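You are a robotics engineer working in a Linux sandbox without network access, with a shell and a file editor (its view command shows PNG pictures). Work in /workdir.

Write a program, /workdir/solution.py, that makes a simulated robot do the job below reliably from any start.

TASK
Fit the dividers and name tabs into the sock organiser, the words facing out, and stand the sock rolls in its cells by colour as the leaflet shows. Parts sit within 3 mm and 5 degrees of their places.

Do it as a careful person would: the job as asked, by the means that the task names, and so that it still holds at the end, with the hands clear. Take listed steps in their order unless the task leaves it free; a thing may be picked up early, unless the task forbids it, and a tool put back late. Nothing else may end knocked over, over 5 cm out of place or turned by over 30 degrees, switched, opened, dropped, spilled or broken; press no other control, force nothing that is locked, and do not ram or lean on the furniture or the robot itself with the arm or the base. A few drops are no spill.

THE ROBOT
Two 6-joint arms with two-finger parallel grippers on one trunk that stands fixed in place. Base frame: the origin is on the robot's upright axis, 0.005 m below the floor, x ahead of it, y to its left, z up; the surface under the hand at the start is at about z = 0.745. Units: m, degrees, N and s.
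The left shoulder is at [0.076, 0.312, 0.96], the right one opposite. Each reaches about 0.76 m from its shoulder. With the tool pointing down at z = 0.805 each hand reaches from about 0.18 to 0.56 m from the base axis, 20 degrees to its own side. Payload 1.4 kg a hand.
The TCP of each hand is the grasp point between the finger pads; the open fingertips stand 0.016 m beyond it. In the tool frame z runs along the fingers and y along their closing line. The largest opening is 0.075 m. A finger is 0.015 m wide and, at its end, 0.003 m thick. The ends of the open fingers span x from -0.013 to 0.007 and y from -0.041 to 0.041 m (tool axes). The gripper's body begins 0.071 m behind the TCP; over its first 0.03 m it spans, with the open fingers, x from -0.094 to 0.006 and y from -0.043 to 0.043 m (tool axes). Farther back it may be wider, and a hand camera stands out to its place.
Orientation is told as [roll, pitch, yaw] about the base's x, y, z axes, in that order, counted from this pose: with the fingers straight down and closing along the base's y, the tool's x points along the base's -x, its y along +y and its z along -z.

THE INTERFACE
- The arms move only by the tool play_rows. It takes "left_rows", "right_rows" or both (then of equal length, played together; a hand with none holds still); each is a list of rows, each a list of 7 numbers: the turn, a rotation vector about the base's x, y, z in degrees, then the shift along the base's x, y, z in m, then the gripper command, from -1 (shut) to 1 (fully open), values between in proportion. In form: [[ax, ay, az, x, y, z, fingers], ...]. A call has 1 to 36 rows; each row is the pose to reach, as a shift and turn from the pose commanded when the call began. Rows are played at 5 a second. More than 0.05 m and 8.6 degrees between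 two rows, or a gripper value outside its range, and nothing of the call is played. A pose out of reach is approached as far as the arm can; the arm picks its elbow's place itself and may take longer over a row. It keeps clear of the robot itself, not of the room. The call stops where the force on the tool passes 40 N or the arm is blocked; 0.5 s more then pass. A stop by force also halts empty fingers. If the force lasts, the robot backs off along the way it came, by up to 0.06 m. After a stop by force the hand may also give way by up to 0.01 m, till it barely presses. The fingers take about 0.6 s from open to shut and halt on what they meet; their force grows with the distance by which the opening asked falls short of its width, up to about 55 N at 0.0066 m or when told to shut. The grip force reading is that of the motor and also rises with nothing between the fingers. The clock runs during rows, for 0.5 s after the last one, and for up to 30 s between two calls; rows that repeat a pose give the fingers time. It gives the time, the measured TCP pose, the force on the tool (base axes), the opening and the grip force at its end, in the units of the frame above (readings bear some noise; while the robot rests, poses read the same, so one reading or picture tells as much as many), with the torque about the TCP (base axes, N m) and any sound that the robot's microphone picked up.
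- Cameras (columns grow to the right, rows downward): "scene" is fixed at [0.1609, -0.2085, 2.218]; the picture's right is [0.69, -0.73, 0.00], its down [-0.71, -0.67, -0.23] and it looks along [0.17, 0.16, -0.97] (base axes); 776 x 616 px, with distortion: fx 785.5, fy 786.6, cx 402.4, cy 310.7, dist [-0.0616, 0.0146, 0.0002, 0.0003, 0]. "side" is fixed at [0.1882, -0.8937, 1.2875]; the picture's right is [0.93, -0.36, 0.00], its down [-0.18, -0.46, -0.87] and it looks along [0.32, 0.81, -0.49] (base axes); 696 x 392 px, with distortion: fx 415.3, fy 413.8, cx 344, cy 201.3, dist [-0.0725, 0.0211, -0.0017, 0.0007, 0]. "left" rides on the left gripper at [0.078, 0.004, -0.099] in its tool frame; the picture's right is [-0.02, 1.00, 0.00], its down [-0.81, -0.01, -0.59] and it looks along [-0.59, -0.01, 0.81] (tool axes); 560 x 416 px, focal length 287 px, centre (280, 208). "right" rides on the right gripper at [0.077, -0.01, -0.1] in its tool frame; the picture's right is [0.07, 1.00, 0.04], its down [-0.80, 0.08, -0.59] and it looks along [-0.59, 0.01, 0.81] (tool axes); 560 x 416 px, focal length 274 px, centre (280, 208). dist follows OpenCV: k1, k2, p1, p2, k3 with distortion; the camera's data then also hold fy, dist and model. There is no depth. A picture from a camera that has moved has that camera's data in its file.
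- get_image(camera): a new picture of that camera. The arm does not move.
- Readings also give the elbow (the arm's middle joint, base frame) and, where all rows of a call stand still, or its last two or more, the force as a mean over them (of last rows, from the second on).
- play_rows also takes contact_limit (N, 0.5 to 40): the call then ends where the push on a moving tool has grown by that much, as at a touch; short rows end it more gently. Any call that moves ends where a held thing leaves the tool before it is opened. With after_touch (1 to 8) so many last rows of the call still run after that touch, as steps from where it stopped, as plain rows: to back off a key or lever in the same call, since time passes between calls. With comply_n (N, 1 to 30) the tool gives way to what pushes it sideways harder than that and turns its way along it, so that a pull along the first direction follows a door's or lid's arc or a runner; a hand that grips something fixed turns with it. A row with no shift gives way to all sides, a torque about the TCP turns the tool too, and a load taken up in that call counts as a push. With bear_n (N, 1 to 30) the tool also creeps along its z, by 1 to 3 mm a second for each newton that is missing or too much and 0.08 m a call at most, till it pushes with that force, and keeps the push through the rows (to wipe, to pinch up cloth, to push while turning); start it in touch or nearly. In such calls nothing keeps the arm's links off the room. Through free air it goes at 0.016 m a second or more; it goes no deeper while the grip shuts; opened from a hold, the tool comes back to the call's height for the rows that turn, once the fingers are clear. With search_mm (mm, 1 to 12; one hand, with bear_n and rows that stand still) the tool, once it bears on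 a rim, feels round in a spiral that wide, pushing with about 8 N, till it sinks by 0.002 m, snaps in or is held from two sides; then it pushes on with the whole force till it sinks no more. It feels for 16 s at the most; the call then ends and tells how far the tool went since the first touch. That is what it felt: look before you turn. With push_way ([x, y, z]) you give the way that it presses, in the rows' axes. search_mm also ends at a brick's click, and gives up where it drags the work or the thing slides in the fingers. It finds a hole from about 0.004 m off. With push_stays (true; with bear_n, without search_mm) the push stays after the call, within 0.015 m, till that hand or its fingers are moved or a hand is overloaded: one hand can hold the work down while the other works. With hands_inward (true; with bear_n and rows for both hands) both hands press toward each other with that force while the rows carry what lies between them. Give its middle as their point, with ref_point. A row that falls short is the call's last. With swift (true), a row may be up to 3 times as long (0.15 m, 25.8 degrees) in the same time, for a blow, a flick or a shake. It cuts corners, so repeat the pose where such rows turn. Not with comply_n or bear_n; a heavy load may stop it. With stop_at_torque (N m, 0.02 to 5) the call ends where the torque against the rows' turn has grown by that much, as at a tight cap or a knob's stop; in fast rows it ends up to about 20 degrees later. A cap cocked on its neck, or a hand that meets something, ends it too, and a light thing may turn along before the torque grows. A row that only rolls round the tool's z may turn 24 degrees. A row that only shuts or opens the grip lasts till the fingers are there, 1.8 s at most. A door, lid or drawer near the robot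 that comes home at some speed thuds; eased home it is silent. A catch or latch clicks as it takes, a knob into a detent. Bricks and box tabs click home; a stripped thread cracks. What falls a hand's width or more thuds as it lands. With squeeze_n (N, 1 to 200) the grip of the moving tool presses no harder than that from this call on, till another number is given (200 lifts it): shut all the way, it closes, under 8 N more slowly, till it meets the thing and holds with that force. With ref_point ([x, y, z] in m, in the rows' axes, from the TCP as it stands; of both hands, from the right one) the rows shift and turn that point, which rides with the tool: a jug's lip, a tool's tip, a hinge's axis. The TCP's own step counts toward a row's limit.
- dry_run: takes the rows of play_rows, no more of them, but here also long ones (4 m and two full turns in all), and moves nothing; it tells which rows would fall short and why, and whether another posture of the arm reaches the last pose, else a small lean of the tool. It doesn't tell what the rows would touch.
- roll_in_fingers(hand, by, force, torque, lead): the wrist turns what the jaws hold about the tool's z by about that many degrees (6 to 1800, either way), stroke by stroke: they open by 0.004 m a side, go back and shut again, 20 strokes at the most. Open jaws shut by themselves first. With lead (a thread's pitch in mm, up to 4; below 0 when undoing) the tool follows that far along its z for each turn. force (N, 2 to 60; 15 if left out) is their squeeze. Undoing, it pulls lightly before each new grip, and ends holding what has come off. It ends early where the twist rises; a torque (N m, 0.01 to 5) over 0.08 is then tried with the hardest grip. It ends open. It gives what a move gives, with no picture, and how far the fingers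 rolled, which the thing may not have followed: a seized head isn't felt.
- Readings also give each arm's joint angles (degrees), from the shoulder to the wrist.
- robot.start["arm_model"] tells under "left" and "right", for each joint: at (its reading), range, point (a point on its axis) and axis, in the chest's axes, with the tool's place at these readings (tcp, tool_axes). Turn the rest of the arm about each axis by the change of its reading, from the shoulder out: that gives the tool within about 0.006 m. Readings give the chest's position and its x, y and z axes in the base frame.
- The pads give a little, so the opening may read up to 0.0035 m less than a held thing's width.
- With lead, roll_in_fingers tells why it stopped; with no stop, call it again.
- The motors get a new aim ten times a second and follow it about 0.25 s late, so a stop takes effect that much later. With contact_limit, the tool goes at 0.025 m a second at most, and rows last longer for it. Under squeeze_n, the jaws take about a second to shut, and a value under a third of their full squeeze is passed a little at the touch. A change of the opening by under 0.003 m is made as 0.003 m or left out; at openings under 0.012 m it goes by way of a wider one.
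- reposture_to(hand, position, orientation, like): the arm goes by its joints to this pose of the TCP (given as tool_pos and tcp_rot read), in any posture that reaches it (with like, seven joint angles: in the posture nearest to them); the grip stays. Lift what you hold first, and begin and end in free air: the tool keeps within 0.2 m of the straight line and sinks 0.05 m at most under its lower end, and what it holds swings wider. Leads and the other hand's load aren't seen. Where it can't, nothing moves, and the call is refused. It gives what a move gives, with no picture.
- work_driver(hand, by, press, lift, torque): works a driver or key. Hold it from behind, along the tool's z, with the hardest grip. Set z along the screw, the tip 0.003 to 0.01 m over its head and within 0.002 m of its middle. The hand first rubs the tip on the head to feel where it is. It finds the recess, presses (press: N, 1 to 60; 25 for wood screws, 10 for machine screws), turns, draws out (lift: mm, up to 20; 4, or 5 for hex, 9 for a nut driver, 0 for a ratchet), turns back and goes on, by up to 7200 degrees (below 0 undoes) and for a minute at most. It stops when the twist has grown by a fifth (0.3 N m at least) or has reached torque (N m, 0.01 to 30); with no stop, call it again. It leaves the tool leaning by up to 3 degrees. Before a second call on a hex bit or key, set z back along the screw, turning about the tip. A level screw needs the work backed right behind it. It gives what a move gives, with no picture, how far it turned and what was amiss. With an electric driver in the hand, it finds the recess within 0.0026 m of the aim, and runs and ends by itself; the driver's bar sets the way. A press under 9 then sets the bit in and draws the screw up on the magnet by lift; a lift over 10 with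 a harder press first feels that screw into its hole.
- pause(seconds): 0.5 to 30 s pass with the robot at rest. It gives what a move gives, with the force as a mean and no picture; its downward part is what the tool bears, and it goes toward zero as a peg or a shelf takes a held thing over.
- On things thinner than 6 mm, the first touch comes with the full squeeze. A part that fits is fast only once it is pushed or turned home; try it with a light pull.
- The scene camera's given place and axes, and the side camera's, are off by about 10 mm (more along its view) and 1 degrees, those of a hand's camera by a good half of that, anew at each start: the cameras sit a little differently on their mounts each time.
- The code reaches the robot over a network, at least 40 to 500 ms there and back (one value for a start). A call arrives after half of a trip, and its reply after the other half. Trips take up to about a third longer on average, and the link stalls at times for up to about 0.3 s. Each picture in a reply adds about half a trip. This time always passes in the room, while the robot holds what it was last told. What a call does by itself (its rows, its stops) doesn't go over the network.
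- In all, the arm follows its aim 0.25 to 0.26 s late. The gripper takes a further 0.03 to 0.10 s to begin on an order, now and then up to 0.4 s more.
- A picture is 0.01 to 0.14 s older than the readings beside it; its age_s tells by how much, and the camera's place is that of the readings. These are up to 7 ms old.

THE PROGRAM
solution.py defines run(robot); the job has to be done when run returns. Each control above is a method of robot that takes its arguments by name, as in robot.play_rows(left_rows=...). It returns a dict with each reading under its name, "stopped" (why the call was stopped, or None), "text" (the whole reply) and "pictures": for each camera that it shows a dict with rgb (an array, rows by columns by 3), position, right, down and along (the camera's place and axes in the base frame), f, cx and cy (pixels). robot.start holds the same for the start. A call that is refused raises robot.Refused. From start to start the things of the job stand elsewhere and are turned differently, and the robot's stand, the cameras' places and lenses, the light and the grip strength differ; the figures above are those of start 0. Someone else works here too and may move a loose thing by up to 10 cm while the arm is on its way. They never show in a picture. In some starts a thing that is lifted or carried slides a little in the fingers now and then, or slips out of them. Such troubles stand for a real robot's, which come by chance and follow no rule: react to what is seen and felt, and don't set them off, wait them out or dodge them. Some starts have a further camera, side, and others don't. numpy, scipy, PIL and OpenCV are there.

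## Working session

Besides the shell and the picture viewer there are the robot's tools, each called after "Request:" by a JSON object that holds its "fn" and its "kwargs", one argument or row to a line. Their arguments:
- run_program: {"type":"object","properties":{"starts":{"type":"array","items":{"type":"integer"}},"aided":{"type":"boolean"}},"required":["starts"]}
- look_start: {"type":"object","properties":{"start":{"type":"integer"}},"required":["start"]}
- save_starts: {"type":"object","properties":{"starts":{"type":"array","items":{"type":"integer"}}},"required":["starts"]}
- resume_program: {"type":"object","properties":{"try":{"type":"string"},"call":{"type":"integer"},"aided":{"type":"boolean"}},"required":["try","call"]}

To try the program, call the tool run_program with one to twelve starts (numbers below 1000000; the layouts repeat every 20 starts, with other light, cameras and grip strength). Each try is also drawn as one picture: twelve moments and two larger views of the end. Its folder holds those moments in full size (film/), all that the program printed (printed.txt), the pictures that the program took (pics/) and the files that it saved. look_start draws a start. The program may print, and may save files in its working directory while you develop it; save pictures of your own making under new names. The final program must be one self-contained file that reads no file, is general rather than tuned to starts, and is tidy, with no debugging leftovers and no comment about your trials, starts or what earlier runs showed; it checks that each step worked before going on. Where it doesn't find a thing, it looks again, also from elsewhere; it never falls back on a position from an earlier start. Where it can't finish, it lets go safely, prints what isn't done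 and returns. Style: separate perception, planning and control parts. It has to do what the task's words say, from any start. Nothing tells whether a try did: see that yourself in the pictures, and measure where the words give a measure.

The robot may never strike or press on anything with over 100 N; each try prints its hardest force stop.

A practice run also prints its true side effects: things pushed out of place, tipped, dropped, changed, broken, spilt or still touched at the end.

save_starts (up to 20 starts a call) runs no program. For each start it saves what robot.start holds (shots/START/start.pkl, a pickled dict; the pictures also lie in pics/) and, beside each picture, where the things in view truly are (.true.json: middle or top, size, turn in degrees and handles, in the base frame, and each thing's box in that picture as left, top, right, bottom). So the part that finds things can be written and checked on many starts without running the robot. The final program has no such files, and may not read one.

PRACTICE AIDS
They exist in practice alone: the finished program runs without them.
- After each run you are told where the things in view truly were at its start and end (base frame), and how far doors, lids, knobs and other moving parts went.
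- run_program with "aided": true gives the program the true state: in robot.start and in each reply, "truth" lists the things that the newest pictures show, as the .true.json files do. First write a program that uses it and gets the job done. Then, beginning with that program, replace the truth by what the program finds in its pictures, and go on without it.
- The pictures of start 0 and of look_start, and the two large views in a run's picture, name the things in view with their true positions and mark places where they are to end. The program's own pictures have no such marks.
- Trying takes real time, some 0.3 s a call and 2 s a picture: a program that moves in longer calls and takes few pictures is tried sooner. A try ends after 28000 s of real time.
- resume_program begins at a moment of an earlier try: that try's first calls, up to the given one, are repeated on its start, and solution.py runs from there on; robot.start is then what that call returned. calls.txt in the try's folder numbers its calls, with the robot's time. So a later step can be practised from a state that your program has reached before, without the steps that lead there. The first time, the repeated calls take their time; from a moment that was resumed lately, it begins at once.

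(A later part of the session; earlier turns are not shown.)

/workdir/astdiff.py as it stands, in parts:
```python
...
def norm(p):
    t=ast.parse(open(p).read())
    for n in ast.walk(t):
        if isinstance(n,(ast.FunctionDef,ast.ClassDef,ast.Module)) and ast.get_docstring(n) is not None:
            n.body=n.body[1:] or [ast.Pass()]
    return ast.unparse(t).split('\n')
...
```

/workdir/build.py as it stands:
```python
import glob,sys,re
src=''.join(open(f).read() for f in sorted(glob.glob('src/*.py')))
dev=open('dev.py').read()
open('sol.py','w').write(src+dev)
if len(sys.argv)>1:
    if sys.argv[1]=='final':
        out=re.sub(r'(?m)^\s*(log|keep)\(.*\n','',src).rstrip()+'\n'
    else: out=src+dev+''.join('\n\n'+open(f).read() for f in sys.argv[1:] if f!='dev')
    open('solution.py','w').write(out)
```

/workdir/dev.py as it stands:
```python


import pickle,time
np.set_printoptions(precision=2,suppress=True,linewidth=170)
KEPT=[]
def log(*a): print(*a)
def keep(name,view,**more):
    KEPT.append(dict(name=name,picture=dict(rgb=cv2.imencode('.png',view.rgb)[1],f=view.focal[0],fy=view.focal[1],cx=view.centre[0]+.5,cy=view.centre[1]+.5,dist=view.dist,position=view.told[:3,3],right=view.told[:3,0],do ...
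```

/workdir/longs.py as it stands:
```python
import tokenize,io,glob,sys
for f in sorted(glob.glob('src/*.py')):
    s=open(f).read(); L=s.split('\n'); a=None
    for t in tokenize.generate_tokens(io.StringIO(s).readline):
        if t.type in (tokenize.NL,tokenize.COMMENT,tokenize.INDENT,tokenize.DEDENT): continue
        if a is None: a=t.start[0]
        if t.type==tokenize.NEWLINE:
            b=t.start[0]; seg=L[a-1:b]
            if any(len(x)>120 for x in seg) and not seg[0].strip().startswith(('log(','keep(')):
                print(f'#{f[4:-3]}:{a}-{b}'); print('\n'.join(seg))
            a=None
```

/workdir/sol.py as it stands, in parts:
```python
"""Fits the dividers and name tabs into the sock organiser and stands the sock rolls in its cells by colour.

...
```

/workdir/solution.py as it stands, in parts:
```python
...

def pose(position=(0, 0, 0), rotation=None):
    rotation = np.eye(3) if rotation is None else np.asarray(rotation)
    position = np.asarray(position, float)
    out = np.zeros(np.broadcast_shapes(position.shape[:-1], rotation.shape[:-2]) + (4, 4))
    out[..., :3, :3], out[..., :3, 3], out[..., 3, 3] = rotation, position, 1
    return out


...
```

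```bash
cd /workdir && for r in runs/028*/; do echo $r; grep -h "word \|!!\|Setback\|one:\|inspect long\|Error" $r/printed.txt | sed 's/ name tab//; s/^ *//; s/\[.*//' | cut -c1-90 | tr '\n' ';'; echo; done
```

```text
runs/028_start204/
word yellow 18 1.28 ;word orange 18 1.83 ;word green 18 1.29 ;!! belief reversed yellow;!! belief reversed orange;!! belief reversed green;Setback: the short divider has shifted.;word green 4 -2.0 !! flipped;word green 3 1.0 ;word green 3 1.31 ;word yellow 6 -2.0 !! flipped;word yellow 3 1.0 ;word orange 4 -1.34 !! flipped;word orange 3 1.0 ;word orange 3 1.0 ;!! organiser moved ;word green 7 0.96 ;word orange 8 1.0 ;word yellow 8 1.0 ;inspect long divider 5 0.71 0.09 ;inspect long divider 5 0.78 0.17 ;Done: the dividers,s and sock rolls were all seen in their places.;
runs/028_start205/
word yellow 15 3.0 ;word orange 15 1.0 ;word green 15 1.43 ;!! belief reversed yellow;!! belief reversed green;!! belief reversed orange;!! gone yellow ;Setback: something near the long divider is no longer where it was.;word yellow 3 2.0 ;Setback: the green has shifted.;Setback: the green has shifted.;!! held up ;word green 3 -2.0 !! flipped;word green 2 1.0 ;word green 3 1.22 ;!! gone orange ;Setback: something near the yellow is no longer where it was.;word orange 3 3.0 ;word yellow 2 1.0 ;word yellow 3 1.16 ;word orange 3 1.69 ;word orange 2 1.0 ;word orange 2 0.77 ;!! held up ;word orange 6 0.75 ;word green 7 1.7 ;word yellow 8 1.35 ;inspect long divider 5 0.75 0.38 ;inspect long divider 5 0.73 0.29 ;word orange 8 1.06 ;word green 8 1.21 ;word yellow 8 1.0 ;inspect long divider 5 0.73 0.49 ;inspect long divider 5 0.79 0.38 ;Done: the dividers,s and sock rolls were all seen in their places.;
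runs/028_start206/
word yellow 16 4.44 ;word orange 16 2.45 ;word green 16 3.0 ;!! belief reversed yellow;!! belief reversed orange;!! belief reversed green;word orange 4 -2.0 !! flipped;word orange 3 1.0 ;word orange 3 1.0 ;word green 4 0.83 ;Setback: the fingers didn't close on the green as they should.;word green 3 2.0 ;word green 2 1.38 ;!! held up ;!! held up ;!! held up ;!! held up ;!! held up ;word green 2 1.0 ;word green 3 1.0 ;Setback: the yellow has shifted.;Setback: the yellow can't be set down as it now sits in the fingers.;word yellow 3 3.0 ;!! held up ;!! held up ;!! held up ;!! held up ;word yellow 2 0.97 ;Setback: the yellow can't be set down as it now sits in the fingers.;word yellow 3 3.0 ;word yellow 2 1.0 ;word yellow 3 1.0 ;word green 8 0.78 ;word orange 8 0.88 ;word yellow 9 1.53 ;inspect long divider 5 0.82 0.17 ;inspect long divider 5 0.81 0.13 ;Done: the dividers,s and sock rolls were all seen in their places.;
```

```bash
cd /workdir && python3 build.py final && python3 unused.py && python3 longs.py && python3 -c "import solution" && grep -nE "(^|[^.])\b(log|keep)\(|pickle|_flipping" solution.py; md5sum solution.py; cp solution.py v/final_029.py; cp -r src v/src_029
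```

```text
arg edges eye
undefined set()
157fdf480ad39684dc0127a21f361c53  solution.py
```

Request:
{"fn": "run_program", "kwargs": {
  "starts": [217,218,200,209,213,226]
}}

```text
start 217: the program ran to its end; ended at 1353 s after 741 calls; force stops 0; side effects: none; picture: runs/029_start217/film.png
truly, at the start (base frame, m): sock organiser middle [0.427, 0.074, 0.773], turned -92.0 degrees; short divider middle [0.415, -0.107, 0.769], turned 178.0 degrees; short divider middle [0.421, -0.133, 0.769], turned 178.0 degrees; short divider middle [0.419, -0.175, 0.769], turned 178.0 degrees; long divider middle [0.418, -0.217, 0.769], turned 178.0 degrees; long divider middle [0.417, -0.259, 0.769], turned 178.0 degrees; yellow name tab middle [0.415, -0.316, 0.765], turned -92.0 degrees; orange name tab middle [0.493, -0.347, 0.765], turned -3.0 degrees; green name tab middle [0.367, -0.291, 0.754], turned -48.0 degrees; yellow sock roll middle [0.467, 0.326, 0.778], turned -38.0 degrees; yellow sock roll middle [0.38, 0.417, 0.778], turned 154.0 degrees; blue sock roll middle [0.448, 0.262, 0.778], turned 148.0 degrees; blue sock roll middle [0.379, 0.34, 0.778], turned 38.0 degrees; white sock roll middle [0.382, 0.233, 0.778], turned 83.0 degrees; white sock roll middle [0.316, 0.321, 0.778], turned -45.0 degrees; red sock roll middle [0.559, 0.425, 0.778], turned -170.0 degrees
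truly, at the end (base frame, m): sock organiser middle [0.427, 0.074, 0.773], turned -92.0 degrees; short divider middle [0.36, 0.076, 0.777], turned -92.0 degrees; short divider middle [0.427, 0.075, 0.777], turned -92.0 degrees; short divider middle [0.494, 0.072, 0.777], turned -92.0 degrees; long divider middle [0.426, 0.041, 0.777], turned 178.0 degrees; long divider middle [0.428, 0.108, 0.777], turned 178.0 degrees; yellow name tab middle [0.294, 0.144, 0.791], turned -92.0 degrees; orange name tab middle [0.291, 0.078, 0.791], turned -92.0 degrees; green name tab middle [0.29, 0.011, 0.791], turned -92.0 degrees; yellow sock roll middle [0.328, 0.144, 0.786], turned 52.0 degrees; yellow sock roll middle [0.395, 0.142, 0.786], turned 74.0 degrees; blue sock roll middle [0.462, 0.141, 0.786], turned -63.0 degrees; blue sock roll middle [0.53, 0.137, 0.786], turned 148.0 degrees; white sock roll middle [0.327, 0.078, 0.786], turned 103.0 degrees; white sock roll middle [0.393, 0.075, 0.786], turned 84.0 degrees; red sock roll middle [0.461, 0.073, 0.786], turned -150.0 degrees
Setback: the blue sock roll has shifted.
Done: the dividers, name tabs and sock rolls were all seen in their places.

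start 218: the program ran to its end; ended at 1824 s after 987 calls; force stops 0; side effects: none; picture: runs/029_start218/film.png
truly, at the start (base frame, m): sock organiser middle [0.499, 0.021, 0.772], turned -88.0 degrees; short divider middle [0.505, -0.144, 0.768], turned 3.0 degrees; short divider middle [0.507, -0.186, 0.768], turned -178.0 degrees; short divider middle [0.508, -0.228, 0.768], turned -178.0 degrees; long divider middle [0.51, -0.27, 0.768], turned -178.0 degrees; long divider middle [0.511, -0.312, 0.768], turned -178.0 degrees; yellow name tab middle [0.541, -0.4, 0.759], turned -157.0 degrees; orange name tab middle [0.584, -0.385, 0.762], turned -56.0 degrees; green name tab middle [0.384, -0.37, 0.754], turned -23.0 degrees; yellow sock roll middle [0.528, 0.218, 0.777], turned 109.0 degrees; yellow sock roll middle [0.366, 0.391, 0.777], turned -98.0 degrees; blue sock roll middle [0.358, 0.255, 0.777], turned 172.0 degrees; blue sock roll middle [0.511, 0.289, 0.777], turned 69.0 degrees; white sock roll middle [0.386, 0.193, 0.777], turned -143.0 degrees; white sock roll middle [0.469, 0.171, 0.777], turned 94.0 degrees; red sock roll middle [0.454, 0.367, 0.777], turned 110.0 degrees
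truly, at the end (base frame, m): sock organiser middle [0.499, 0.021, 0.772], turned -88.0 degrees; short divider middle [0.5, 0.021, 0.776], turned 92.0 degrees; short divider middle [0.433, 0.018, 0.776], turned -88.0 degrees; short divider middle [0.567, 0.023, 0.776], turned -88.0 degrees; long divider middle [0.502, -0.012, 0.776], turned -178.0 degrees; long divider middle [0.498, 0.055, 0.776], turned -178.0 degrees; yellow name tab middle [0.361, 0.082, 0.79], turned -88.0 degrees; orange name tab middle [0.364, 0.016, 0.79], turned -88.0 degrees; green name tab middle [0.366, -0.053, 0.79], turned -88.0 degrees; yellow sock roll middle [0.397, 0.083, 0.785], turned 19.0 degrees; yellow sock roll middle [0.463, 0.087, 0.785], turned 32.0 degrees; blue sock roll middle [0.597, 0.09, 0.785], turned -170.0 degrees; blue sock roll middle [0.532, 0.09, 0.785], turned -171.0 degrees; white sock roll middle [0.466, 0.021, 0.785], turned 7.0 degrees; white sock roll middle [0.398, 0.018, 0.785], turned -137.0 degrees; red sock roll middle [0.599, 0.024, 0.785], turned 80.0 degrees
Setback: the short divider doesn't go into its place.
Done: the dividers, name tabs and sock rolls were all seen in their places.

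start 200: the program ran to its end; ended at 1676 s after 1016 calls; force stops 0; side effects: none; picture: runs/029_start200/film.png
truly, at the start (base frame, m): sock organiser middle [0.494, -0.01, 0.777], turned -96.0 degrees; short divider middle [0.477, -0.191, 0.773], turned 172.0 degrees; short divider middle [0.472, -0.216, 0.773], turned 174.0 degrees; short divider middle [0.468, -0.258, 0.773], turned 174.0 degrees; long divider middle [0.457, -0.316, 0.773], turned 174.0 degrees; long divider middle [0.458, -0.341, 0.773], turned 174.0 degrees; yellow name tab middle [0.476, -0.379, 0.76], turned 125.0 degrees; orange name tab middle [0.513, -0.466, 0.752], turned 131.0 degrees; green name tab middle [0.318, -0.434, 0.76], turned -137.0 degrees; yellow sock roll middle [0.496, 0.238, 0.782], turned -129.0 degrees; yellow sock roll middle [0.65, 0.223, 0.782], turned -21.0 degrees; blue sock roll middle [0.753, 0.133, 0.776], turned -50.0 degrees; blue sock roll middle [0.552, 0.347, 0.782], turned 170.0 degrees; white sock roll middle [0.556, 0.137, 0.782], turned 81.0 degrees; white sock roll middle [0.728, 0.255, 0.776], turned 84.0 degrees; red sock roll middle [0.575, 0.244, 0.782], turned 92.0 degrees
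truly, at the end (base frame, m): sock organiser middle [0.494, -0.01, 0.777], turned -96.0 degrees; short divider middle [0.428, -0.003, 0.781], turned -96.0 degrees; short divider middle [0.494, -0.01, 0.781], turned -96.0 degrees; short divider middle [0.561, -0.018, 0.781], turned -96.0 degrees; long divider middle [0.498, 0.023, 0.781], turned 174.0 degrees; long divider middle [0.491, -0.044, 0.781], turned 174.0 degrees; yellow name tab middle [0.367, 0.069, 0.795], turned -97.0 degrees; orange name tab middle [0.36, 0.003, 0.795], turned -97.0 degrees; green name tab middle [0.352, -0.062, 0.795], turned -96.0 degrees; yellow sock roll middle [0.468, 0.061, 0.79], turned -129.0 degrees; yellow sock roll middle [0.401, 0.067, 0.79], turned 29.0 degrees; blue sock roll middle [0.535, 0.054, 0.79], turned -130.0 degrees; blue sock roll middle [0.602, 0.044, 0.79], turned 151.0 degrees; white sock roll middle [0.461, -0.007, 0.79], turned 70.0 degrees; white sock roll middle [0.394, 0.0, 0.79], turned 114.0 degrees; red sock roll middle [0.527, -0.012, 0.79], turned 52.0 degrees
Setback: the green name tab can't be set down as it now sits in the fingers.
Setback: the green name tab can't be set down as it now sits in the fingers.
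Setback: the blue sock roll has shifted.
Setback: the teal sock roll can't be set down as it now sits in the fingers.
Done: the dividers, name tabs and sock rolls were all seen in their places.

start 209: the program ran to its end; ended at 1560 s after 1026 calls; force stops 0; side effects: none; picture: runs/029_start209/film.png
truly, at the start (base frame, m): sock organiser middle [0.454, 0.033, 0.765], turned -83.0 degrees; short divider middle [0.488, -0.113, 0.761], turned -174.0 degrees; short divider middle [0.479, -0.173, 0.761], turned -173.0 degrees; short divider middle [0.484, -0.214, 0.761], turned -173.0 degrees; long divider middle [0.493, -0.273, 0.761], turned -176.0 degrees; long divider middle [0.494, -0.298, 0.761], turned -173.0 degrees; yellow name tab middle [0.517, -0.393, 0.752], turned 69.0 degrees; orange name tab middle [0.585, -0.344, 0.757], turned -83.0 degrees; green name tab middle [0.455, -0.372, 0.747], turned -143.0 degrees; yellow sock roll middle [0.357, 0.395, 0.77], turned -136.0 degrees; yellow sock roll middle [0.555, 0.3, 0.77], turned 84.0 degrees; blue sock roll middle [0.307, 0.214, 0.77], turned -54.0 degrees; blue sock roll middle [0.402, 0.206, 0.77], turned -63.0 degrees; white sock roll middle [0.36, 0.278, 0.77], turned 47.0 degrees; white sock roll middle [0.633, 0.32, 0.764], turned 25.0 degrees; red sock roll middle [0.452, 0.274, 0.77], turned 178.0 degrees
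truly, at the end (base frame, m): sock organiser middle [0.454, 0.033, 0.765], turned -83.0 degrees; short divider middle [0.387, 0.025, 0.769], turned -83.0 degrees; short divider middle [0.454, 0.033, 0.769], turned -83.0 degrees; short divider middle [0.52, 0.041, 0.769], turned -83.0 degrees; long divider middle [0.458, 0.0, 0.769], turned -173.0 degrees; long divider middle [0.45, 0.066, 0.769], turned -173.0 degrees; yellow name tab middle [0.311, 0.082, 0.783], turned -83.0 degrees; orange name tab middle [0.32, 0.016, 0.783], turned -84.0 degrees; green name tab middle [0.328, -0.052, 0.783], turned -83.0 degrees; yellow sock roll middle [0.413, 0.094, 0.778], turned 103.0 degrees; yellow sock roll middle [0.345, 0.087, 0.778], turned -16.0 degrees; blue sock roll middle [0.545, 0.113, 0.778], turned -6.0 degrees; blue sock roll middle [0.478, 0.104, 0.778], turned 96.0 degrees; white sock roll middle [0.422, 0.029, 0.778], turned -83.0 degrees; white sock roll middle [0.353, 0.02, 0.778], turned 65.0 degrees; red sock roll middle [0.554, 0.045, 0.778], turned 173.0 degrees
Setback: the right hand was stopped: stopped in row 1 (right hand): the held thing left the tool; the commanded pose is now the measured one.
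Setback: the right hand can't reach that far.
Setback: the right hand can't reach that far.
Setback: the right hand can't reach that far.
Setback: the right hand can't reach that far.
Setback: the right hand can't reach that far.
Setback: the right hand can't reach that far.
Setback: the right hand can't reach that far.
Setback: the right hand can't reach that far.
Setback: the right hand can't reach that far.
Done: the dividers, name tabs and sock rolls were all seen in their places.

start 213: the program ran to its end; ended at 1697 s after 939 calls; force stops 0; side effects: none; picture: runs/029_start213/film.png
truly, at the start (base frame, m): sock organiser middle [0.451, 0.021, 0.78], turned -90.0 degrees; short divider middle [0.442, -0.158, 0.776], turned -180.0 degrees; short divider middle [0.437, -0.204, 0.776], turned -178.0 degrees; short divider middle [0.452, -0.228, 0.776], turned -180.0 degrees; long divider middle [0.453, -0.27, 0.776], turned -180.0 degrees; long divider middle [0.453, -0.312, 0.776], turned 1.0 degrees; yellow name tab middle [0.475, -0.387, 0.766], turned 70.0 degrees; orange name tab middle [0.519, -0.34, 0.763], turned -152.0 degrees; green name tab middle [0.32, -0.383, 0.763], turned -155.0 degrees; yellow sock roll middle [0.582, 0.208, 0.785], turned 125.0 degrees; yellow sock roll middle [0.472, 0.357, 0.785], turned -23.0 degrees; blue sock roll middle [0.344, 0.352, 0.785], turned -14.0 degrees; blue sock roll middle [0.331, 0.259, 0.785], turned -147.0 degrees; white sock roll middle [0.323, 0.174, 0.785], turned -84.0 degrees; white sock roll middle [0.641, 0.4, 0.782], turned 104.0 degrees; red sock roll middle [0.406, 0.267, 0.785], turned 55.0 degrees
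truly, at the end (base frame, m): sock organiser middle [0.45, 0.021, 0.78], turned -90.0 degrees; short divider middle [0.517, 0.022, 0.784], turned -90.0 degrees; short divider middle [0.45, 0.022, 0.784], turned -90.0 degrees; short divider middle [0.383, 0.021, 0.784], turned -90.0 degrees; long divider middle [0.45, -0.012, 0.784], turned -180.0 degrees; long divider middle [0.45, 0.055, 0.784], turned 0.0 degrees; yellow name tab middle [0.314, 0.088, 0.798], turned -90.0 degrees; orange name tab middle [0.315, 0.02, 0.798], turned -90.0 degrees; green name tab middle [0.316, -0.047, 0.798], turned -90.0 degrees; yellow sock roll middle [0.349, 0.087, 0.793], turned -135.0 degrees; yellow sock roll middle [0.417, 0.09, 0.793], turned -112.0 degrees; blue sock roll middle [0.484, 0.088, 0.793], turned -144.0 degrees; blue sock roll middle [0.55, 0.09, 0.793], turned 103.0 degrees; white sock roll middle [0.418, 0.021, 0.793], turned -135.0 degrees; white sock roll middle [0.351, 0.02, 0.793], turned 128.0 degrees; red sock roll middle [0.551, 0.023, 0.793], turned 55.0 degrees
Setback: the white sock roll has shifted.
Done: the dividers, name tabs and sock rolls were all seen in their places.

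start 226: the program ran to its end; ended at 1791 s after 963 calls; force stops 0; side effects: none; picture: runs/029_start226/film.png
truly, at the start (base frame, m): sock organiser middle [0.434, 0.02, 0.764], turned -91.0 degrees; short divider middle [0.43, -0.145, 0.76], turned 179.0 degrees; short divider middle [0.429, -0.187, 0.76], turned 179.0 degrees; short divider middle [0.428, -0.229, 0.76], turned 179.0 degrees; long divider middle [0.427, -0.271, 0.76], turned 179.0 degrees; long divider middle [0.426, -0.313, 0.76], turned 179.0 degrees; yellow name tab middle [0.457, -0.399, 0.75], turned -128.0 degrees; orange name tab middle [0.51, -0.372, 0.756], turned -91.0 degrees; green name tab middle [0.301, -0.386, 0.747], turned -175.0 degrees; yellow sock roll middle [0.492, 0.354, 0.769], turned -53.0 degrees; yellow sock roll middle [0.414, 0.264, 0.769], turned 10.0 degrees; blue sock roll middle [0.335, 0.343, 0.769], turned -85.0 degrees; blue sock roll middle [0.499, 0.272, 0.769], turned 164.0 degrees; white sock roll middle [0.404, 0.186, 0.769], turned -173.0 degrees; white sock roll middle [0.734, 0.324, 0.763], turned 100.0 degrees; red sock roll middle [0.306, 0.197, 0.769], turned -50.0 degrees
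truly, at the end (base frame, m): sock organiser middle [0.434, 0.02, 0.764], turned -91.0 degrees; short divider middle [0.367, 0.021, 0.768], turned -91.0 degrees; short divider middle [0.434, 0.019, 0.768], turned -91.0 degrees; short divider middle [0.501, 0.018, 0.768], turned -91.0 degrees; long divider middle [0.433, -0.014, 0.768], turned 179.0 degrees; long divider middle [0.434, 0.053, 0.768], turned 179.0 degrees; yellow name tab middle [0.3, 0.09, 0.782], turned -92.0 degrees; orange name tab middle [0.299, 0.022, 0.782], turned -92.0 degrees; green name tab middle [0.296, -0.044, 0.782], turned -92.0 degrees; yellow sock roll middle [0.334, 0.091, 0.777], turned 36.0 degrees; yellow sock roll middle [0.402, 0.089, 0.777], turned -20.0 degrees; blue sock roll middle [0.469, 0.086, 0.777], turned 105.0 degrees; blue sock roll middle [0.537, 0.086, 0.777], turned 83.0 degrees; white sock roll middle [0.402, 0.021, 0.777], turned 156.0 degrees; white sock roll middle [0.334, 0.022, 0.777], turned 129.0 degrees; red sock roll middle [0.534, 0.018, 0.777], turned -13.0 degrees
Setback: the yellow name tab can't be set down as it now sits in the fingers.
Setback: the yellow name tab can't be set down as it now sits in the fingers.
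Setback: the fingers met something on their way down to the white sock roll.
Done: the dividers, name tabs and sock rolls were all seen in their places.
```

```bash
cd /workdir && cat > ends.py <<'E'
# rows: organiser, 3 short, 2 long, tabs y/o/g (x y yaw), rolls yy bb ww r (x y); mm
import numpy as np,sys
def check(n,s):
    v=[float(x) for x in s.split()];o=np.array(v[:2]);a=np.radians(v[2]+90);R=np.array([[np.cos(a),-np.sin(a)],[np.sin(a),np.cos(a)]])
    P=np.reshape(v[3:27],(8,3));Q=np.reshape(v[27:],(-1,2));loc=(np.vstack([P[:,:2],Q])-o)@R
    G=[[(-67,0),(0,0),(67,0)]]*3+[[(0,33.5),(0,-33.5)]]*2+[[(-135.5,y)] for y in(67,0,-67)]+[[(-100.5,67),(-33.5,67)]]*2+[[(100.5,67),(33.5,67)]]*2+[[(-100.5,0),(-33.5,0)]]*2+[[(100.5,0),(33.5,0)]]
    d=[np.linalg.norm(np.array(g)-p,axis=1).min() for g,p in zip(G,loc)]
    t=np.r_[(P[:3,2]-v[2]+90)%180-90,(P[3:5,2]-v[2])%180-90,(P[5:,2]-v[2]+180)%360-180]
    print(n,'worst mm: dividers %.1f tabs %.1f rolls %.1f'%(max(d[:5]),max(d[5:8]),max(d[8:])),'worst deg',abs(t).max())
for l in sys.stdin:
    if l.strip(): check(*l.split(':'))
E
python3 ends.py <<'E'
217:427 74 -92 360 76 -92 427 75 -92 494 72 -92 426 41 178 428 108 178 294 144 -92 291 78 -92 290 11 -92 328 144 395 142 462 141 530 137 327 78 393 75 461 73
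218:499 21 -88 500 21 92 433 18 -88 567 23 -88 502 -12 -178 498 55 -178 361 82 -88 364 16 -88 366 -53 -88 397 83 463 87 597 90 532 90 466 21 398 18 599 24
200:494 -10 -96 428 -3 -96 494 -10 -96 561 -18 -96 498 23 174 491 -44 174 367 69 -97 360 3 -97 352 -62 -96 468 61 401 67 535 54 602 44 461 -7 394 0 527 -12
209:454 33 -83 387 25 -83 454 33 -83 520 41 -83 458 0 -173 450 66 -173 311 82 -83 320 16 -84 328 -52 -83 413 94 345 87 545 113 478 104 422 29 353 20 554 45
213:450 21 -90 517 22 -90 450 22 -90 383 21 -90 450 -12 -180 450 55 0 314 88 -90 315 20 -90 316 -47 -90 349 87 417 90 484 88 550 90 418 21 351 20 551 23
226:434 20 -91 367 21 -91 434 19 -91 501 18 -91 433 -14 179 434 53 179 300 90 -92 299 22 -92 296 -44 -92 334 91 402 89 469 86 537 86 402 21 334 22 534 18
E
n=$(grep -n "left the tool\|reposture" runs/029_start209/calls.txt | cut -c1-200); echo "$n"; k=$(echo "$n" | head -1 | cut -d: -f1); sed -n "$((k-6)),$((k+14))p" runs/029_start209/calls.txt | cut -c1-170
```

```text
217 worst mm: dividers 1.0 tabs 1.7 rolls 1.5 worst deg 0.0
218 worst mm: dividers 1.9 tabs 2.3 rolls 2.1 worst deg 0.0
200 worst mm: dividers 1.1 tabs 1.9 rolls 2.4 worst deg 1.0
209 worst mm: dividers 0.5 tabs 2.0 rolls 1.5 worst deg 1.0
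213 worst mm: dividers 1.0 tabs 1.8 rolls 2.1 worst deg 0.0
226 worst mm: dividers 1.0 tabs 1.5 rolls 2.4 worst deg 1.0
188:188 373.3 s reposture_to
182 367.1 s play_rows
183 368.1 s play_rows
184 369.0 s play_rows
185 370.0 s play_rows
186 371.6 s play_rows
187 372.5 s play_rows
188 373.3 s reposture_to
189 374.8 s play_rows
190 379.0 s play_rows
191 383.2 s play_rows
192 383.3 s get_image
193 389.7 s play_rows
194 389.8 s get_image
195 391.4 s play_rows
196 391.5 s get_image
197 396.6 s play_rows
198 396.7 s get_image
199 409.0 s play_rows
200 413.0 s play_rows
201 413.1 s get_image
202 414.6 s play_rows
```

View /workdir/runs/029_start209/film.png

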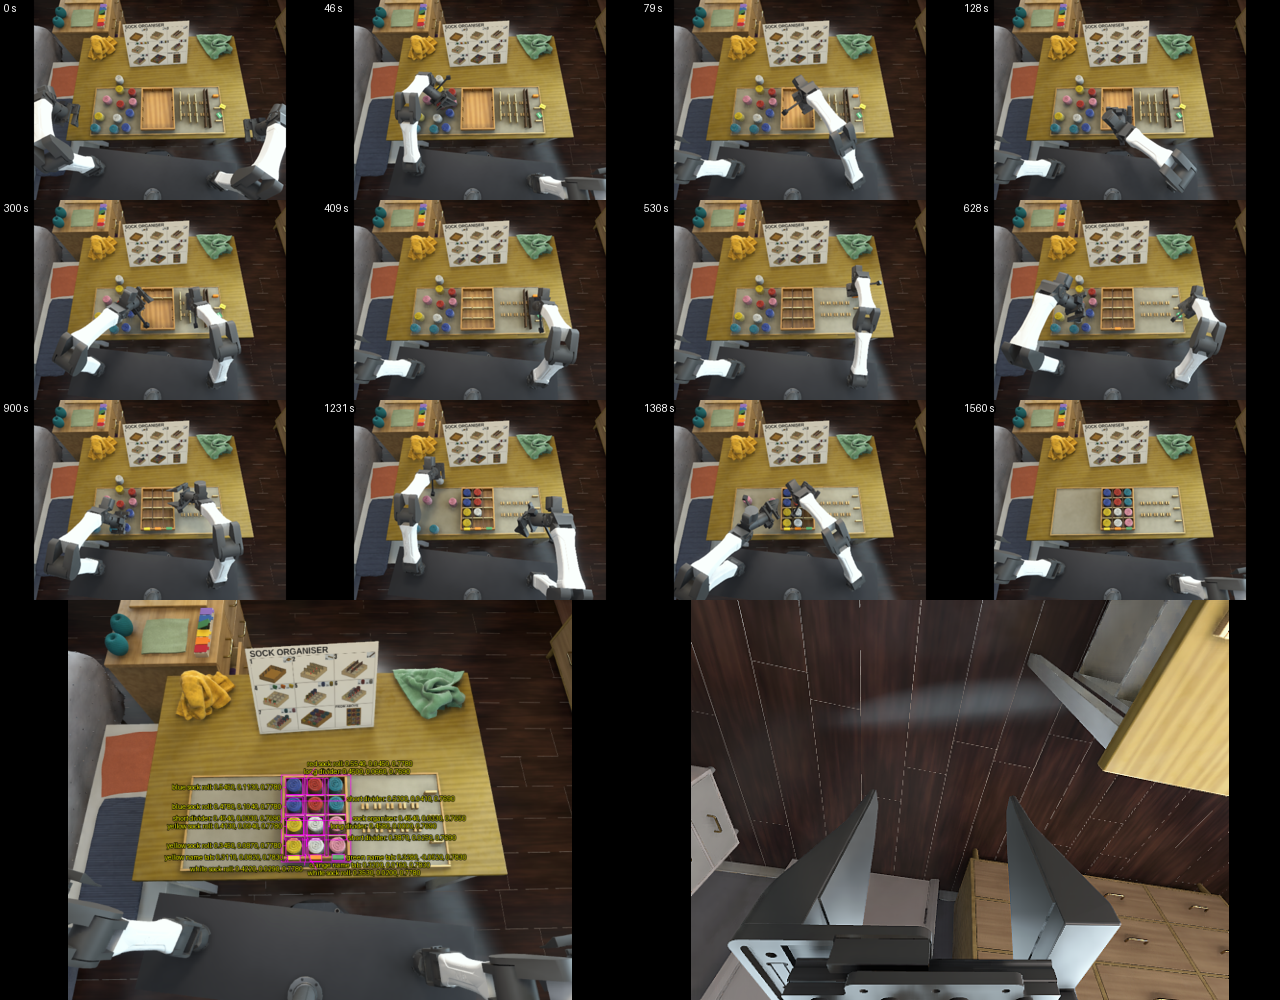

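```bash
cd /workdir && python3 - <<'E'
import glob,cv2,numpy as np
r='runs/029_start209/'
calls=[l.split() for l in open(r+'calls.txt') if 'get_image' in l]
pics=sorted([f for f in glob.glob(r+'pics/*.png') if not f.split('/')[-1].startswith('000')],key=lambda f:int(f.split('/')[-1].split('_')[0]))
print(len(calls),len(pics));T=[]
for c,p in zip(calls,pics):
    if 170<=int(c[0])<=204:
        im=cv2.resize(cv2.imread(p),(336,250));cv2.putText(im,c[0]+' '+p.split('_')[-1][:-4],(3,15),0,.55,(0,255,255),2);T.append(im)
T=T[-8:]
while len(T)%4:T.append(0*T[0])
cv2.imwrite('crop.png',np.vstack([np.hstack(T[k:k+4]) for k in range(0,len(T),4)]))
E
```

```text
271 271
```

View /workdir/crop.png

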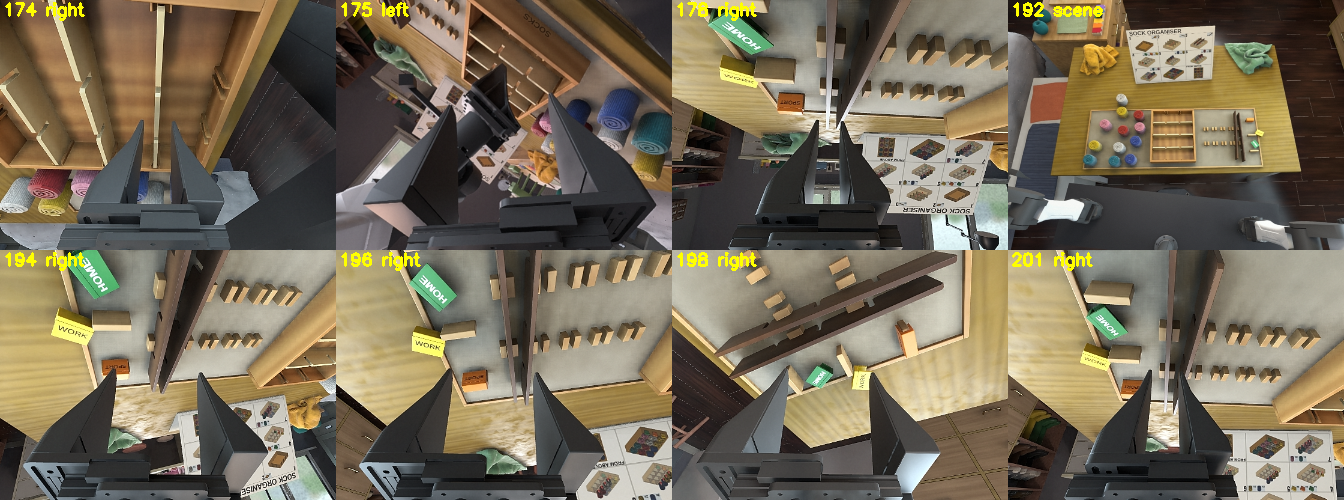

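Request:
{"fn": "run_program", "kwargs": {
  "starts": [214,221,222,224,227,235]
}}

```text
start 214: the program ran to its end; ended at 1612 s after 982 calls; force stops 0; side effects: none; picture: runs/030_start214/film.png
truly, at the start (base frame, m): sock organiser middle [0.417, -0.045, 0.774], turned -84.0 degrees; short divider middle [0.435, -0.191, 0.77], turned -177.0 degrees; short divider middle [0.439, -0.25, 0.77], turned -174.0 degrees; short divider middle [0.447, -0.275, 0.77], turned -173.0 degrees; long divider middle [0.447, -0.334, 0.77], turned -174.0 degrees; long divider middle [0.455, -0.359, 0.77], turned -175.0 degrees; yellow name tab middle [0.48, -0.476, 0.749], turned -174.0 degrees; orange name tab middle [0.554, -0.377, 0.755], turned -10.0 degrees; green name tab middle [0.388, -0.479, 0.762], turned -29.0 degrees; yellow sock roll middle [0.445, 0.112, 0.779], turned 130.0 degrees; yellow sock roll middle [0.411, 0.3, 0.779], turned 155.0 degrees; blue sock roll middle [0.614, 0.146, 0.773], turned 169.0 degrees; blue sock roll middle [0.272, 0.216, 0.779], turned -13.0 degrees; white sock roll middle [0.348, 0.12, 0.779], turned 77.0 degrees; white sock roll middle [0.569, 0.361, 0.775], turned 160.0 degrees; red sock roll middle [0.349, 0.22, 0.779], turned -31.0 degrees
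truly, at the end (base frame, m): sock organiser middle [0.417, -0.045, 0.774], turned -84.0 degrees; short divider middle [0.484, -0.038, 0.778], turned -84.0 degrees; short divider middle [0.35, -0.052, 0.778], turned -84.0 degrees; short divider middle [0.417, -0.045, 0.778], turned -84.0 degrees; long divider middle [0.414, -0.011, 0.778], turned -174.0 degrees; long divider middle [0.421, -0.078, 0.778], turned -174.0 degrees; yellow name tab middle [0.276, 0.006, 0.792], turned -85.0 degrees; orange name tab middle [0.282, -0.06, 0.792], turned -84.0 degrees; green name tab middle [0.289, -0.125, 0.792], turned -84.0 degrees; yellow sock roll middle [0.309, 0.01, 0.787], turned 60.0 degrees; yellow sock roll middle [0.377, 0.019, 0.787], turned -75.0 degrees; blue sock roll middle [0.444, 0.025, 0.787], turned 130.0 degrees; blue sock roll middle [0.509, 0.033, 0.787], turned 37.0 degrees; white sock roll middle [0.383, -0.047, 0.787], turned -113.0 degrees; white sock roll middle [0.317, -0.055, 0.787], turned -111.0 degrees; red sock roll middle [0.517, -0.034, 0.787], turned -20.0 degrees
Setback: the yellow name tab can't be set down as it now sits in the fingers.
Setback: the orange name tab is no longer where it was.
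Setback: the red sock roll has shifted.
Setback: the white sock roll has shifted.
Setback: the teal sock roll has shifted.
Setback: the teal sock roll has shifted.
Done: the dividers, name tabs and sock rolls were all seen in their places.

start 221: the program ran to its end; ended at 1227 s after 744 calls; force stops 0; side effects: none; picture: runs/030_start221/film.png
truly, at the start (base frame, m): sock organiser middle [0.362, -0.066, 0.762], turned -97.0 degrees; short divider middle [0.344, -0.23, 0.758], turned 173.0 degrees; short divider middle [0.36, -0.254, 0.758], turned 172.0 degrees; short divider middle [0.334, -0.313, 0.758], turned 173.0 degrees; long divider middle [0.329, -0.355, 0.758], turned 173.0 degrees; long divider middle [0.324, -0.397, 0.758], turned 173.0 degrees; yellow name tab middle [0.318, -0.453, 0.754], turned -97.0 degrees; orange name tab middle [0.402, -0.463, 0.754], turned -97.0 degrees; green name tab middle [0.253, -0.441, 0.745], turned 83.0 degrees; yellow sock roll middle [0.448, 0.253, 0.767], turned 136.0 degrees; yellow sock roll middle [0.261, 0.101, 0.767], turned -90.0 degrees; blue sock roll middle [0.491, 0.096, 0.767], turned 176.0 degrees; blue sock roll middle [0.345, 0.133, 0.767], turned -32.0 degrees; white sock roll middle [0.414, 0.096, 0.767], turned -124.0 degrees; white sock roll middle [0.599, 0.298, 0.761], turned 32.0 degrees; red sock roll middle [0.351, 0.197, 0.767], turned 34.0 degrees
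truly, at the end (base frame, m): sock organiser middle [0.362, -0.066, 0.762], turned -97.0 degrees; short divider middle [0.295, -0.058, 0.766], turned -97.0 degrees; short divider middle [0.362, -0.066, 0.766], turned -97.0 degrees; short divider middle [0.428, -0.073, 0.766], turned -96.0 degrees; long divider middle [0.366, -0.032, 0.766], turned 174.0 degrees; long divider middle [0.358, -0.099, 0.766], turned 173.0 degrees; yellow name tab middle [0.236, 0.016, 0.78], turned -97.0 degrees; orange name tab middle [0.227, -0.05, 0.78], turned -96.0 degrees; green name tab middle [0.22, -0.117, 0.78], turned -97.0 degrees; yellow sock roll middle [0.336, 0.004, 0.775], turned 95.0 degrees; yellow sock roll middle [0.27, 0.014, 0.775], turned -41.0 degrees; blue sock roll middle [0.404, -0.004, 0.775], turned 157.0 degrees; blue sock roll middle [0.469, -0.012, 0.775], turned 167.0 degrees; white sock roll middle [0.329, -0.061, 0.775], turned -145.0 degrees; white sock roll middle [0.262, -0.053, 0.775], turned -118.0 degrees; red sock roll middle [0.461, -0.076, 0.775], turned 44.0 degrees
Done: the dividers, name tabs and sock rolls were all seen in their places.

start 222: the program ran to its end; ended at 1551 s after 922 calls; force stops 0; side effects: none; picture: runs/030_start222/film.png
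truly, at the start (base frame, m): sock organiser middle [0.437, 0.066, 0.767], turned -94.0 degrees; short divider middle [0.426, -0.078, 0.763], turned -177.0 degrees; short divider middle [0.423, -0.141, 0.763], turned 176.0 degrees; short divider middle [0.41, -0.182, 0.763], turned 177.0 degrees; long divider middle [0.417, -0.224, 0.763], turned 176.0 degrees; long divider middle [0.412, -0.247, 0.763], turned 177.0 degrees; yellow name tab middle [0.37, -0.334, 0.751], turned 64.0 degrees; orange name tab middle [0.462, -0.378, 0.749], turned 42.0 degrees; green name tab middle [0.274, -0.315, 0.749], turned 122.0 degrees; yellow sock roll middle [0.381, 0.252, 0.772], turned 85.0 degrees; yellow sock roll middle [0.485, 0.221, 0.772], turned -140.0 degrees; blue sock roll middle [0.345, 0.328, 0.772], turned -91.0 degrees; blue sock roll middle [0.321, 0.23, 0.772], turned -135.0 degrees; white sock roll middle [0.498, 0.297, 0.772], turned 145.0 degrees; white sock roll middle [0.66, 0.368, 0.766], turned 11.0 degrees; red sock roll middle [0.433, 0.406, 0.772], turned 4.0 degrees
truly, at the end (base frame, m): sock organiser middle [0.437, 0.066, 0.767], turned -94.0 degrees; short divider middle [0.371, 0.071, 0.771], turned -94.0 degrees; short divider middle [0.504, 0.061, 0.771], turned -94.0 degrees; short divider middle [0.438, 0.066, 0.771], turned -94.0 degrees; long divider middle [0.435, 0.033, 0.771], turned 176.0 degrees; long divider middle [0.441, 0.1, 0.771], turned 176.0 degrees; yellow name tab middle [0.307, 0.143, 0.785], turned -94.0 degrees; orange name tab middle [0.302, 0.075, 0.785], turned -94.0 degrees; green name tab middle [0.297, 0.009, 0.785], turned -94.0 degrees; yellow sock roll middle [0.409, 0.135, 0.78], turned -165.0 degrees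; yellow sock roll middle [0.342, 0.141, 0.78], turned -171.0 degrees; blue sock roll middle [0.541, 0.126, 0.78], turned -82.0 degrees; blue sock roll middle [0.475, 0.13, 0.78], turned 56.0 degrees; white sock roll middle [0.405, 0.069, 0.78], turned 115.0 degrees; white sock roll middle [0.337, 0.074, 0.78], turned -39.0 degrees; red sock roll middle [0.472, 0.065, 0.78], turned -137.0 degrees
Setback: something near the yellow name tab is no longer where it was.
Done: the dividers, name tabs and sock rolls were all seen in their places.

start 224: the program ran to its end; ended at 1276 s after 775 calls; force stops 0; side effects: none; picture: runs/030_start224/film.png
truly, at the start (base frame, m): sock organiser middle [0.4, 0.093, 0.779], turned -85.0 degrees; short divider middle [0.414, -0.072, 0.775], turned -176.0 degrees; short divider middle [0.418, -0.113, 0.775], turned -175.0 degrees; short divider middle [0.422, -0.155, 0.775], turned -175.0 degrees; long divider middle [0.425, -0.197, 0.775], turned -175.0 degrees; long divider middle [0.429, -0.239, 0.775], turned -175.0 degrees; yellow name tab middle [0.434, -0.296, 0.771], turned -85.0 degrees; orange name tab middle [0.518, -0.288, 0.771], turned -85.0 degrees; green name tab middle [0.349, -0.303, 0.771], turned -85.0 degrees; yellow sock roll middle [0.263, 0.338, 0.784], turned 170.0 degrees; yellow sock roll middle [0.339, 0.433, 0.784], turned -159.0 degrees; blue sock roll middle [0.496, 0.422, 0.784], turned 99.0 degrees; blue sock roll middle [0.35, 0.329, 0.784], turned -102.0 degrees; white sock roll middle [0.266, 0.231, 0.784], turned -93.0 degrees; white sock roll middle [0.408, 0.369, 0.784], turned -143.0 degrees; red sock roll middle [0.269, 0.427, 0.784], turned 106.0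 degrees
truly, at the end (base frame, m): sock organiser middle [0.4, 0.093, 0.779], turned -85.0 degrees; short divider middle [0.333, 0.087, 0.783], turned -85.0 degrees; short divider middle [0.4, 0.093, 0.783], turned -85.0 degrees; short divider middle [0.467, 0.098, 0.783], turned -85.0 degrees; long divider middle [0.403, 0.059, 0.783], turned -175.0 degrees; long divider middle [0.397, 0.126, 0.783], turned -175.0 degrees; yellow name tab middle [0.26, 0.149, 0.797], turned -85.0 degrees; orange name tab middle [0.265, 0.082, 0.797], turned -86.0 degrees; green name tab middle [0.27, 0.015, 0.797], turned -85.0 degrees; yellow sock roll middle [0.294, 0.15, 0.792], turned 89.0 degrees; yellow sock roll middle [0.361, 0.157, 0.792], turned -160.0 degrees; blue sock roll middle [0.429, 0.162, 0.792], turned -144.0 degrees; blue sock roll middle [0.496, 0.167, 0.792], turned -172.0 degrees; white sock roll middle [0.301, 0.084, 0.792], turned -42.0 degrees; white sock roll middle [0.366, 0.091, 0.792], turned -14.0 degrees; red sock roll middle [0.5, 0.101, 0.792], turned -114.0 degrees
Done: the dividers, name tabs and sock rolls were all seen in their places.

start 227: the program ran to its end; ended at 1442 s after 889 calls; force stops 0; side effects: none; picture: runs/030_start227/film.png
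truly, at the start (base frame, m): sock organiser middle [0.454, 0.019, 0.768], turned -90.0 degrees; short divider middle [0.454, -0.146, 0.764], turned 180.0 degrees; short divider middle [0.453, -0.188, 0.764], turned 180.0 degrees; short divider middle [0.453, -0.23, 0.764], turned 180.0 degrees; long divider middle [0.453, -0.272, 0.764], turned 180.0 degrees; long divider middle [0.453, -0.314, 0.764], turned -180.0 degrees; yellow name tab middle [0.453, -0.371, 0.76], turned -90.0 degrees; orange name tab middle [0.559, -0.336, 0.749], turned -13.0 degrees; green name tab middle [0.393, -0.423, 0.749], turned -37.0 degrees; yellow sock roll middle [0.343, 0.168, 0.773], turned 87.0 degrees; yellow sock roll middle [0.331, 0.279, 0.773], turned 177.0 degrees; blue sock roll middle [0.347, 0.343, 0.773], turned -118.0 degrees; blue sock roll middle [0.574, 0.363, 0.773], turned 140.0 degrees; white sock roll middle [0.504, 0.195, 0.773], turned -16.0 degrees; white sock roll middle [0.395, 0.272, 0.773], turned -116.0 degrees; red sock roll middle [0.483, 0.377, 0.773], turned 37.0 degrees
truly, at the end (base frame, m): sock organiser middle [0.454, 0.019, 0.768], turned -90.0 degrees; short divider middle [0.386, 0.019, 0.772], turned -90.0 degrees; short divider middle [0.453, 0.019, 0.772], turned -90.0 degrees; short divider middle [0.521, 0.019, 0.772], turned -90.0 degrees; long divider middle [0.454, -0.014, 0.772], turned 180.0 degrees; long divider middle [0.454, 0.053, 0.772], turned 180.0 degrees; yellow name tab middle [0.319, 0.086, 0.786], turned -90.0 degrees; orange name tab middle [0.318, 0.018, 0.786], turned -90.0 degrees; green name tab middle [0.318, -0.048, 0.786], turned -90.0 degrees; yellow sock roll middle [0.419, 0.086, 0.781], turned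 66.0 degrees; yellow sock roll middle [0.354, 0.088, 0.781], turned -174.0 degrees; blue sock roll middle [0.555, 0.086, 0.781], turned 121.0 degrees; blue sock roll middle [0.487, 0.087, 0.781], turned -112.0 degrees; white sock roll middle [0.353, 0.02, 0.781], turned -47.0 degrees; white sock roll middle [0.42, 0.019, 0.781], turned -156.0 degrees; red sock roll middle [0.553, 0.017, 0.781], turned 128.0 degrees
Setback: the red sock roll has shifted.
Done: the dividers, name tabs and sock rolls were all seen in their places.

start 235: the program ran to its end; ended at 1610 s after 1018 calls; force stops 0; side effects: none; picture: runs/030_start235/film.png
truly, at the start (base frame, m): sock organiser middle [0.431, 0.019, 0.766], turned -92.0 degrees; short divider middle [0.424, -0.146, 0.762], turned 178.0 degrees; short divider middle [0.417, -0.207, 0.762], turned 178.0 degrees; short divider middle [0.42, -0.23, 0.762], turned 178.0 degrees; long divider middle [0.419, -0.272, 0.762], turned 178.0 degrees; long divider middle [0.417, -0.314, 0.762], turned 178.0 degrees; yellow name tab middle [0.424, -0.344, 0.753], turned 157.0 degrees; orange name tab middle [0.5, -0.374, 0.758], turned -92.0 degrees; green name tab middle [0.301, -0.413, 0.741], turned 178.0 degrees; yellow sock roll middle [0.314, 0.261, 0.771], turned 42.0 degrees; yellow sock roll middle [0.315, 0.386, 0.771], turned -157.0 degrees; blue sock roll middle [0.385, 0.174, 0.771], turned 49.0 degrees; blue sock roll middle [0.576, 0.351, 0.771], turned 88.0 degrees; white sock roll middle [0.555, 0.204, 0.771], turned 86.0 degrees; white sock roll middle [0.321, 0.187, 0.771], turned -131.0 degrees; red sock roll middle [0.421, 0.375, 0.771], turned -89.0 degrees
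truly, at the end (base frame, m): sock organiser middle [0.43, 0.019, 0.766], turned -92.0 degrees; short divider middle [0.497, 0.016, 0.77], turned -93.0 degrees; short divider middle [0.431, 0.019, 0.77], turned -92.0 degrees; short divider middle [0.364, 0.022, 0.77], turned -92.0 degrees; long divider middle [0.432, 0.052, 0.77], turned 178.0 degrees; long divider middle [0.429, -0.015, 0.77], turned 178.0 degrees; yellow name tab middle [0.298, 0.091, 0.784], turned -92.0 degrees; orange name tab middle [0.295, 0.024, 0.784], turned -93.0 degrees; green name tab middle [0.292, -0.044, 0.784], turned -92.0 degrees; yellow sock roll middle [0.333, 0.09, 0.779], turned 132.0 degrees; yellow sock roll middle [0.4, 0.088, 0.779], turned 130.0 degrees; blue sock roll middle [0.532, 0.082, 0.779], turned -31.0 degrees; blue sock roll middle [0.466, 0.082, 0.779], turned 107.0 degrees; white sock roll middle [0.331, 0.024, 0.779], turned 178.0 degrees; white sock roll middle [0.397, 0.022, 0.779], turned 15.0 degrees; red sock roll middle [0.53, 0.014, 0.779], turned -70.0 degrees
Setback: the short divider has shifted.
Setback: the right hand was stopped: stopped in row 5 (right hand): the held thing left the tool; the commanded pose is now the measured one.
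Setback: the short divider has left the fingers.
Done: the dividers, name tabs and sock rolls were all seen in their places.
```

```bash
cd /workdir && md5sum solution.py v/final_029.py runs/030_start235/solution.py && python3 ends.py <<'E'
214:417 -45 -84 484 -38 -84 350 -52 -84 417 -45 -84 414 -11 -174 421 -78 -174 276 6 -85 282 -60 -84 289 -125 -84 309 10 377 19 444 25 509 33 383 -47 317 -55 517 -34
221:362 -66 -97 295 -58 -97 362 -66 -97 428 -73 -96 366 -32 174 358 -99 173 236 16 -97 227 -50 -96 220 -117 -97 336 4 270 14 404 -4 469 -12 329 -61 262 -53 461 -76
222:437 66 -94 371 71 -94 504 61 -94 438 66 -94 435 33 176 441 100 176 307 143 -94 302 75 -94 297 9 -94 409 135 342 141 541 126 475 130 405 69 337 74 472 65
224:400 93 -85 333 87 -85 400 93 -85 467 98 -85 403 59 -175 397 126 -175 260 149 -85 265 82 -86 270 15 -85 294 150 361 157 429 162 496 167 301 84 366 91 500 101
227:454 19 -90 386 19 -90 453 19 -90 521 19 -90 454 -14 180 454 53 180 319 86 -90 318 18 -90 318 -48 -90 419 86 354 88 555 86 487 87 353 20 420 19 553 17
235:430 19 -92 497 16 -93 431 19 -92 364 22 -92 432 52 178 429 -15 178 298 91 -92 295 24 -93 292 -44 -92 333 90 400 88 532 82 466 82 331 24 397 22 530 14
E
python3 - <<'E'
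import glob,json,cv2,numpy as np
O={217:(427,74,773,-92),218:(499,21,772,-88),200:(494,-10,777,-96),209:(454,33,765,-83),213:(450,21,780,-90),226:(434,20,764,-91),214:(417,-45,774,-84),221:(362,-66,762,-97),222:(437,66,767,-94),224:(400,93,779,-85),227:(454,19,768,-90),235:(430,19,766,-92)}
T=[]
for n,(x,y,z,a) in O.items():
    r=(glob.glob(f'runs/029_start{n}')+glob.glob(f'runs/030_start{n}'))[0]
    j=json.load(open(r+'/pics/000_scene.json'))
    film=sorted(glob.glob(r+'/film/*.png'));first=cv2.imread(r+'/pics/000_scene.png')
    same=[f for f in film if cv2.imread(f).shape==first.shape]
    f=same[-1] if same else max(glob.glob(r+'/pics/*_scene.png'),key=lambda f:int(f.split('/')[-1].split('_')[0]))
    if n==217: print([g.split('/')[-1] for g in film],f)
    a=np.radians(a+90);u,v=np.meshgrid(np.linspace(.15,-.15,220),np.linspace(.19,-.19,280))
    P=np.stack([x/1e3+v*np.cos(a)-u*np.sin(a),y/1e3+v*np.sin(a)+u*np.cos(a),0*u+z/1e3+.035],-1)-j['position']
    L=P@np.array([j['right'],j['down'],j['along']]).T
    K=np.array([[j.get('f',j.get('fx')),0,j['cx']],[0,j.get('fy',j.get('f')),j['cy']],[0,0,1]],float)
    px=cv2.projectPoints(L.reshape(-1,3),np.zeros(3),np.zeros(3),K,np.array(j.get('dist',[0]*5),float))[0].reshape(280,220,2).astype(np.float32)
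    im=cv2.remap(cv2.imread(f),px,None,cv2.INTER_CUBIC);cv2.putText(im,str(n),(3,15),0,.55,(0,255,255),2);T.append(im)
cv2.imwrite('crop.png',np.vstack([np.hstack(T[:6]),np.hstack(T[6:])]))
E
```

```text
157fdf480ad39684dc0127a21f361c53  solution.py
157fdf480ad39684dc0127a21f361c53  v/final_029.py
157fdf480ad39684dc0127a21f361c53  runs/030_start235/solution.py
214 worst mm: dividers 0.8 tabs 1.7 rolls 1.6 worst deg 1.0
221 worst mm: dividers 1.3 tabs 1.2 rolls 2.4 worst deg 1.0
222 worst mm: dividers 1.8 tabs 0.9 rolls 2.1 worst deg 0.0
224 worst mm: dividers 0.9 tabs 1.3 rolls 2.3 worst deg 1.0
227 worst mm: dividers 1.0 tabs 1.1 rolls 2.5 worst deg 0.0
235 worst mm: dividers 1.2 tabs 1.1 rolls 2.8 worst deg 1.0
['00_0s.png', '01_54s.png', '02_95s.png', '03_149s.png', '04_276s.png', '05_432s.png', '06_550s.png', '07_624s.png', '08_827s.png', '09_1073s.png', '10_1194s.png', '11_1353s.png'] runs/029_start217/pics/775_scene.png
```

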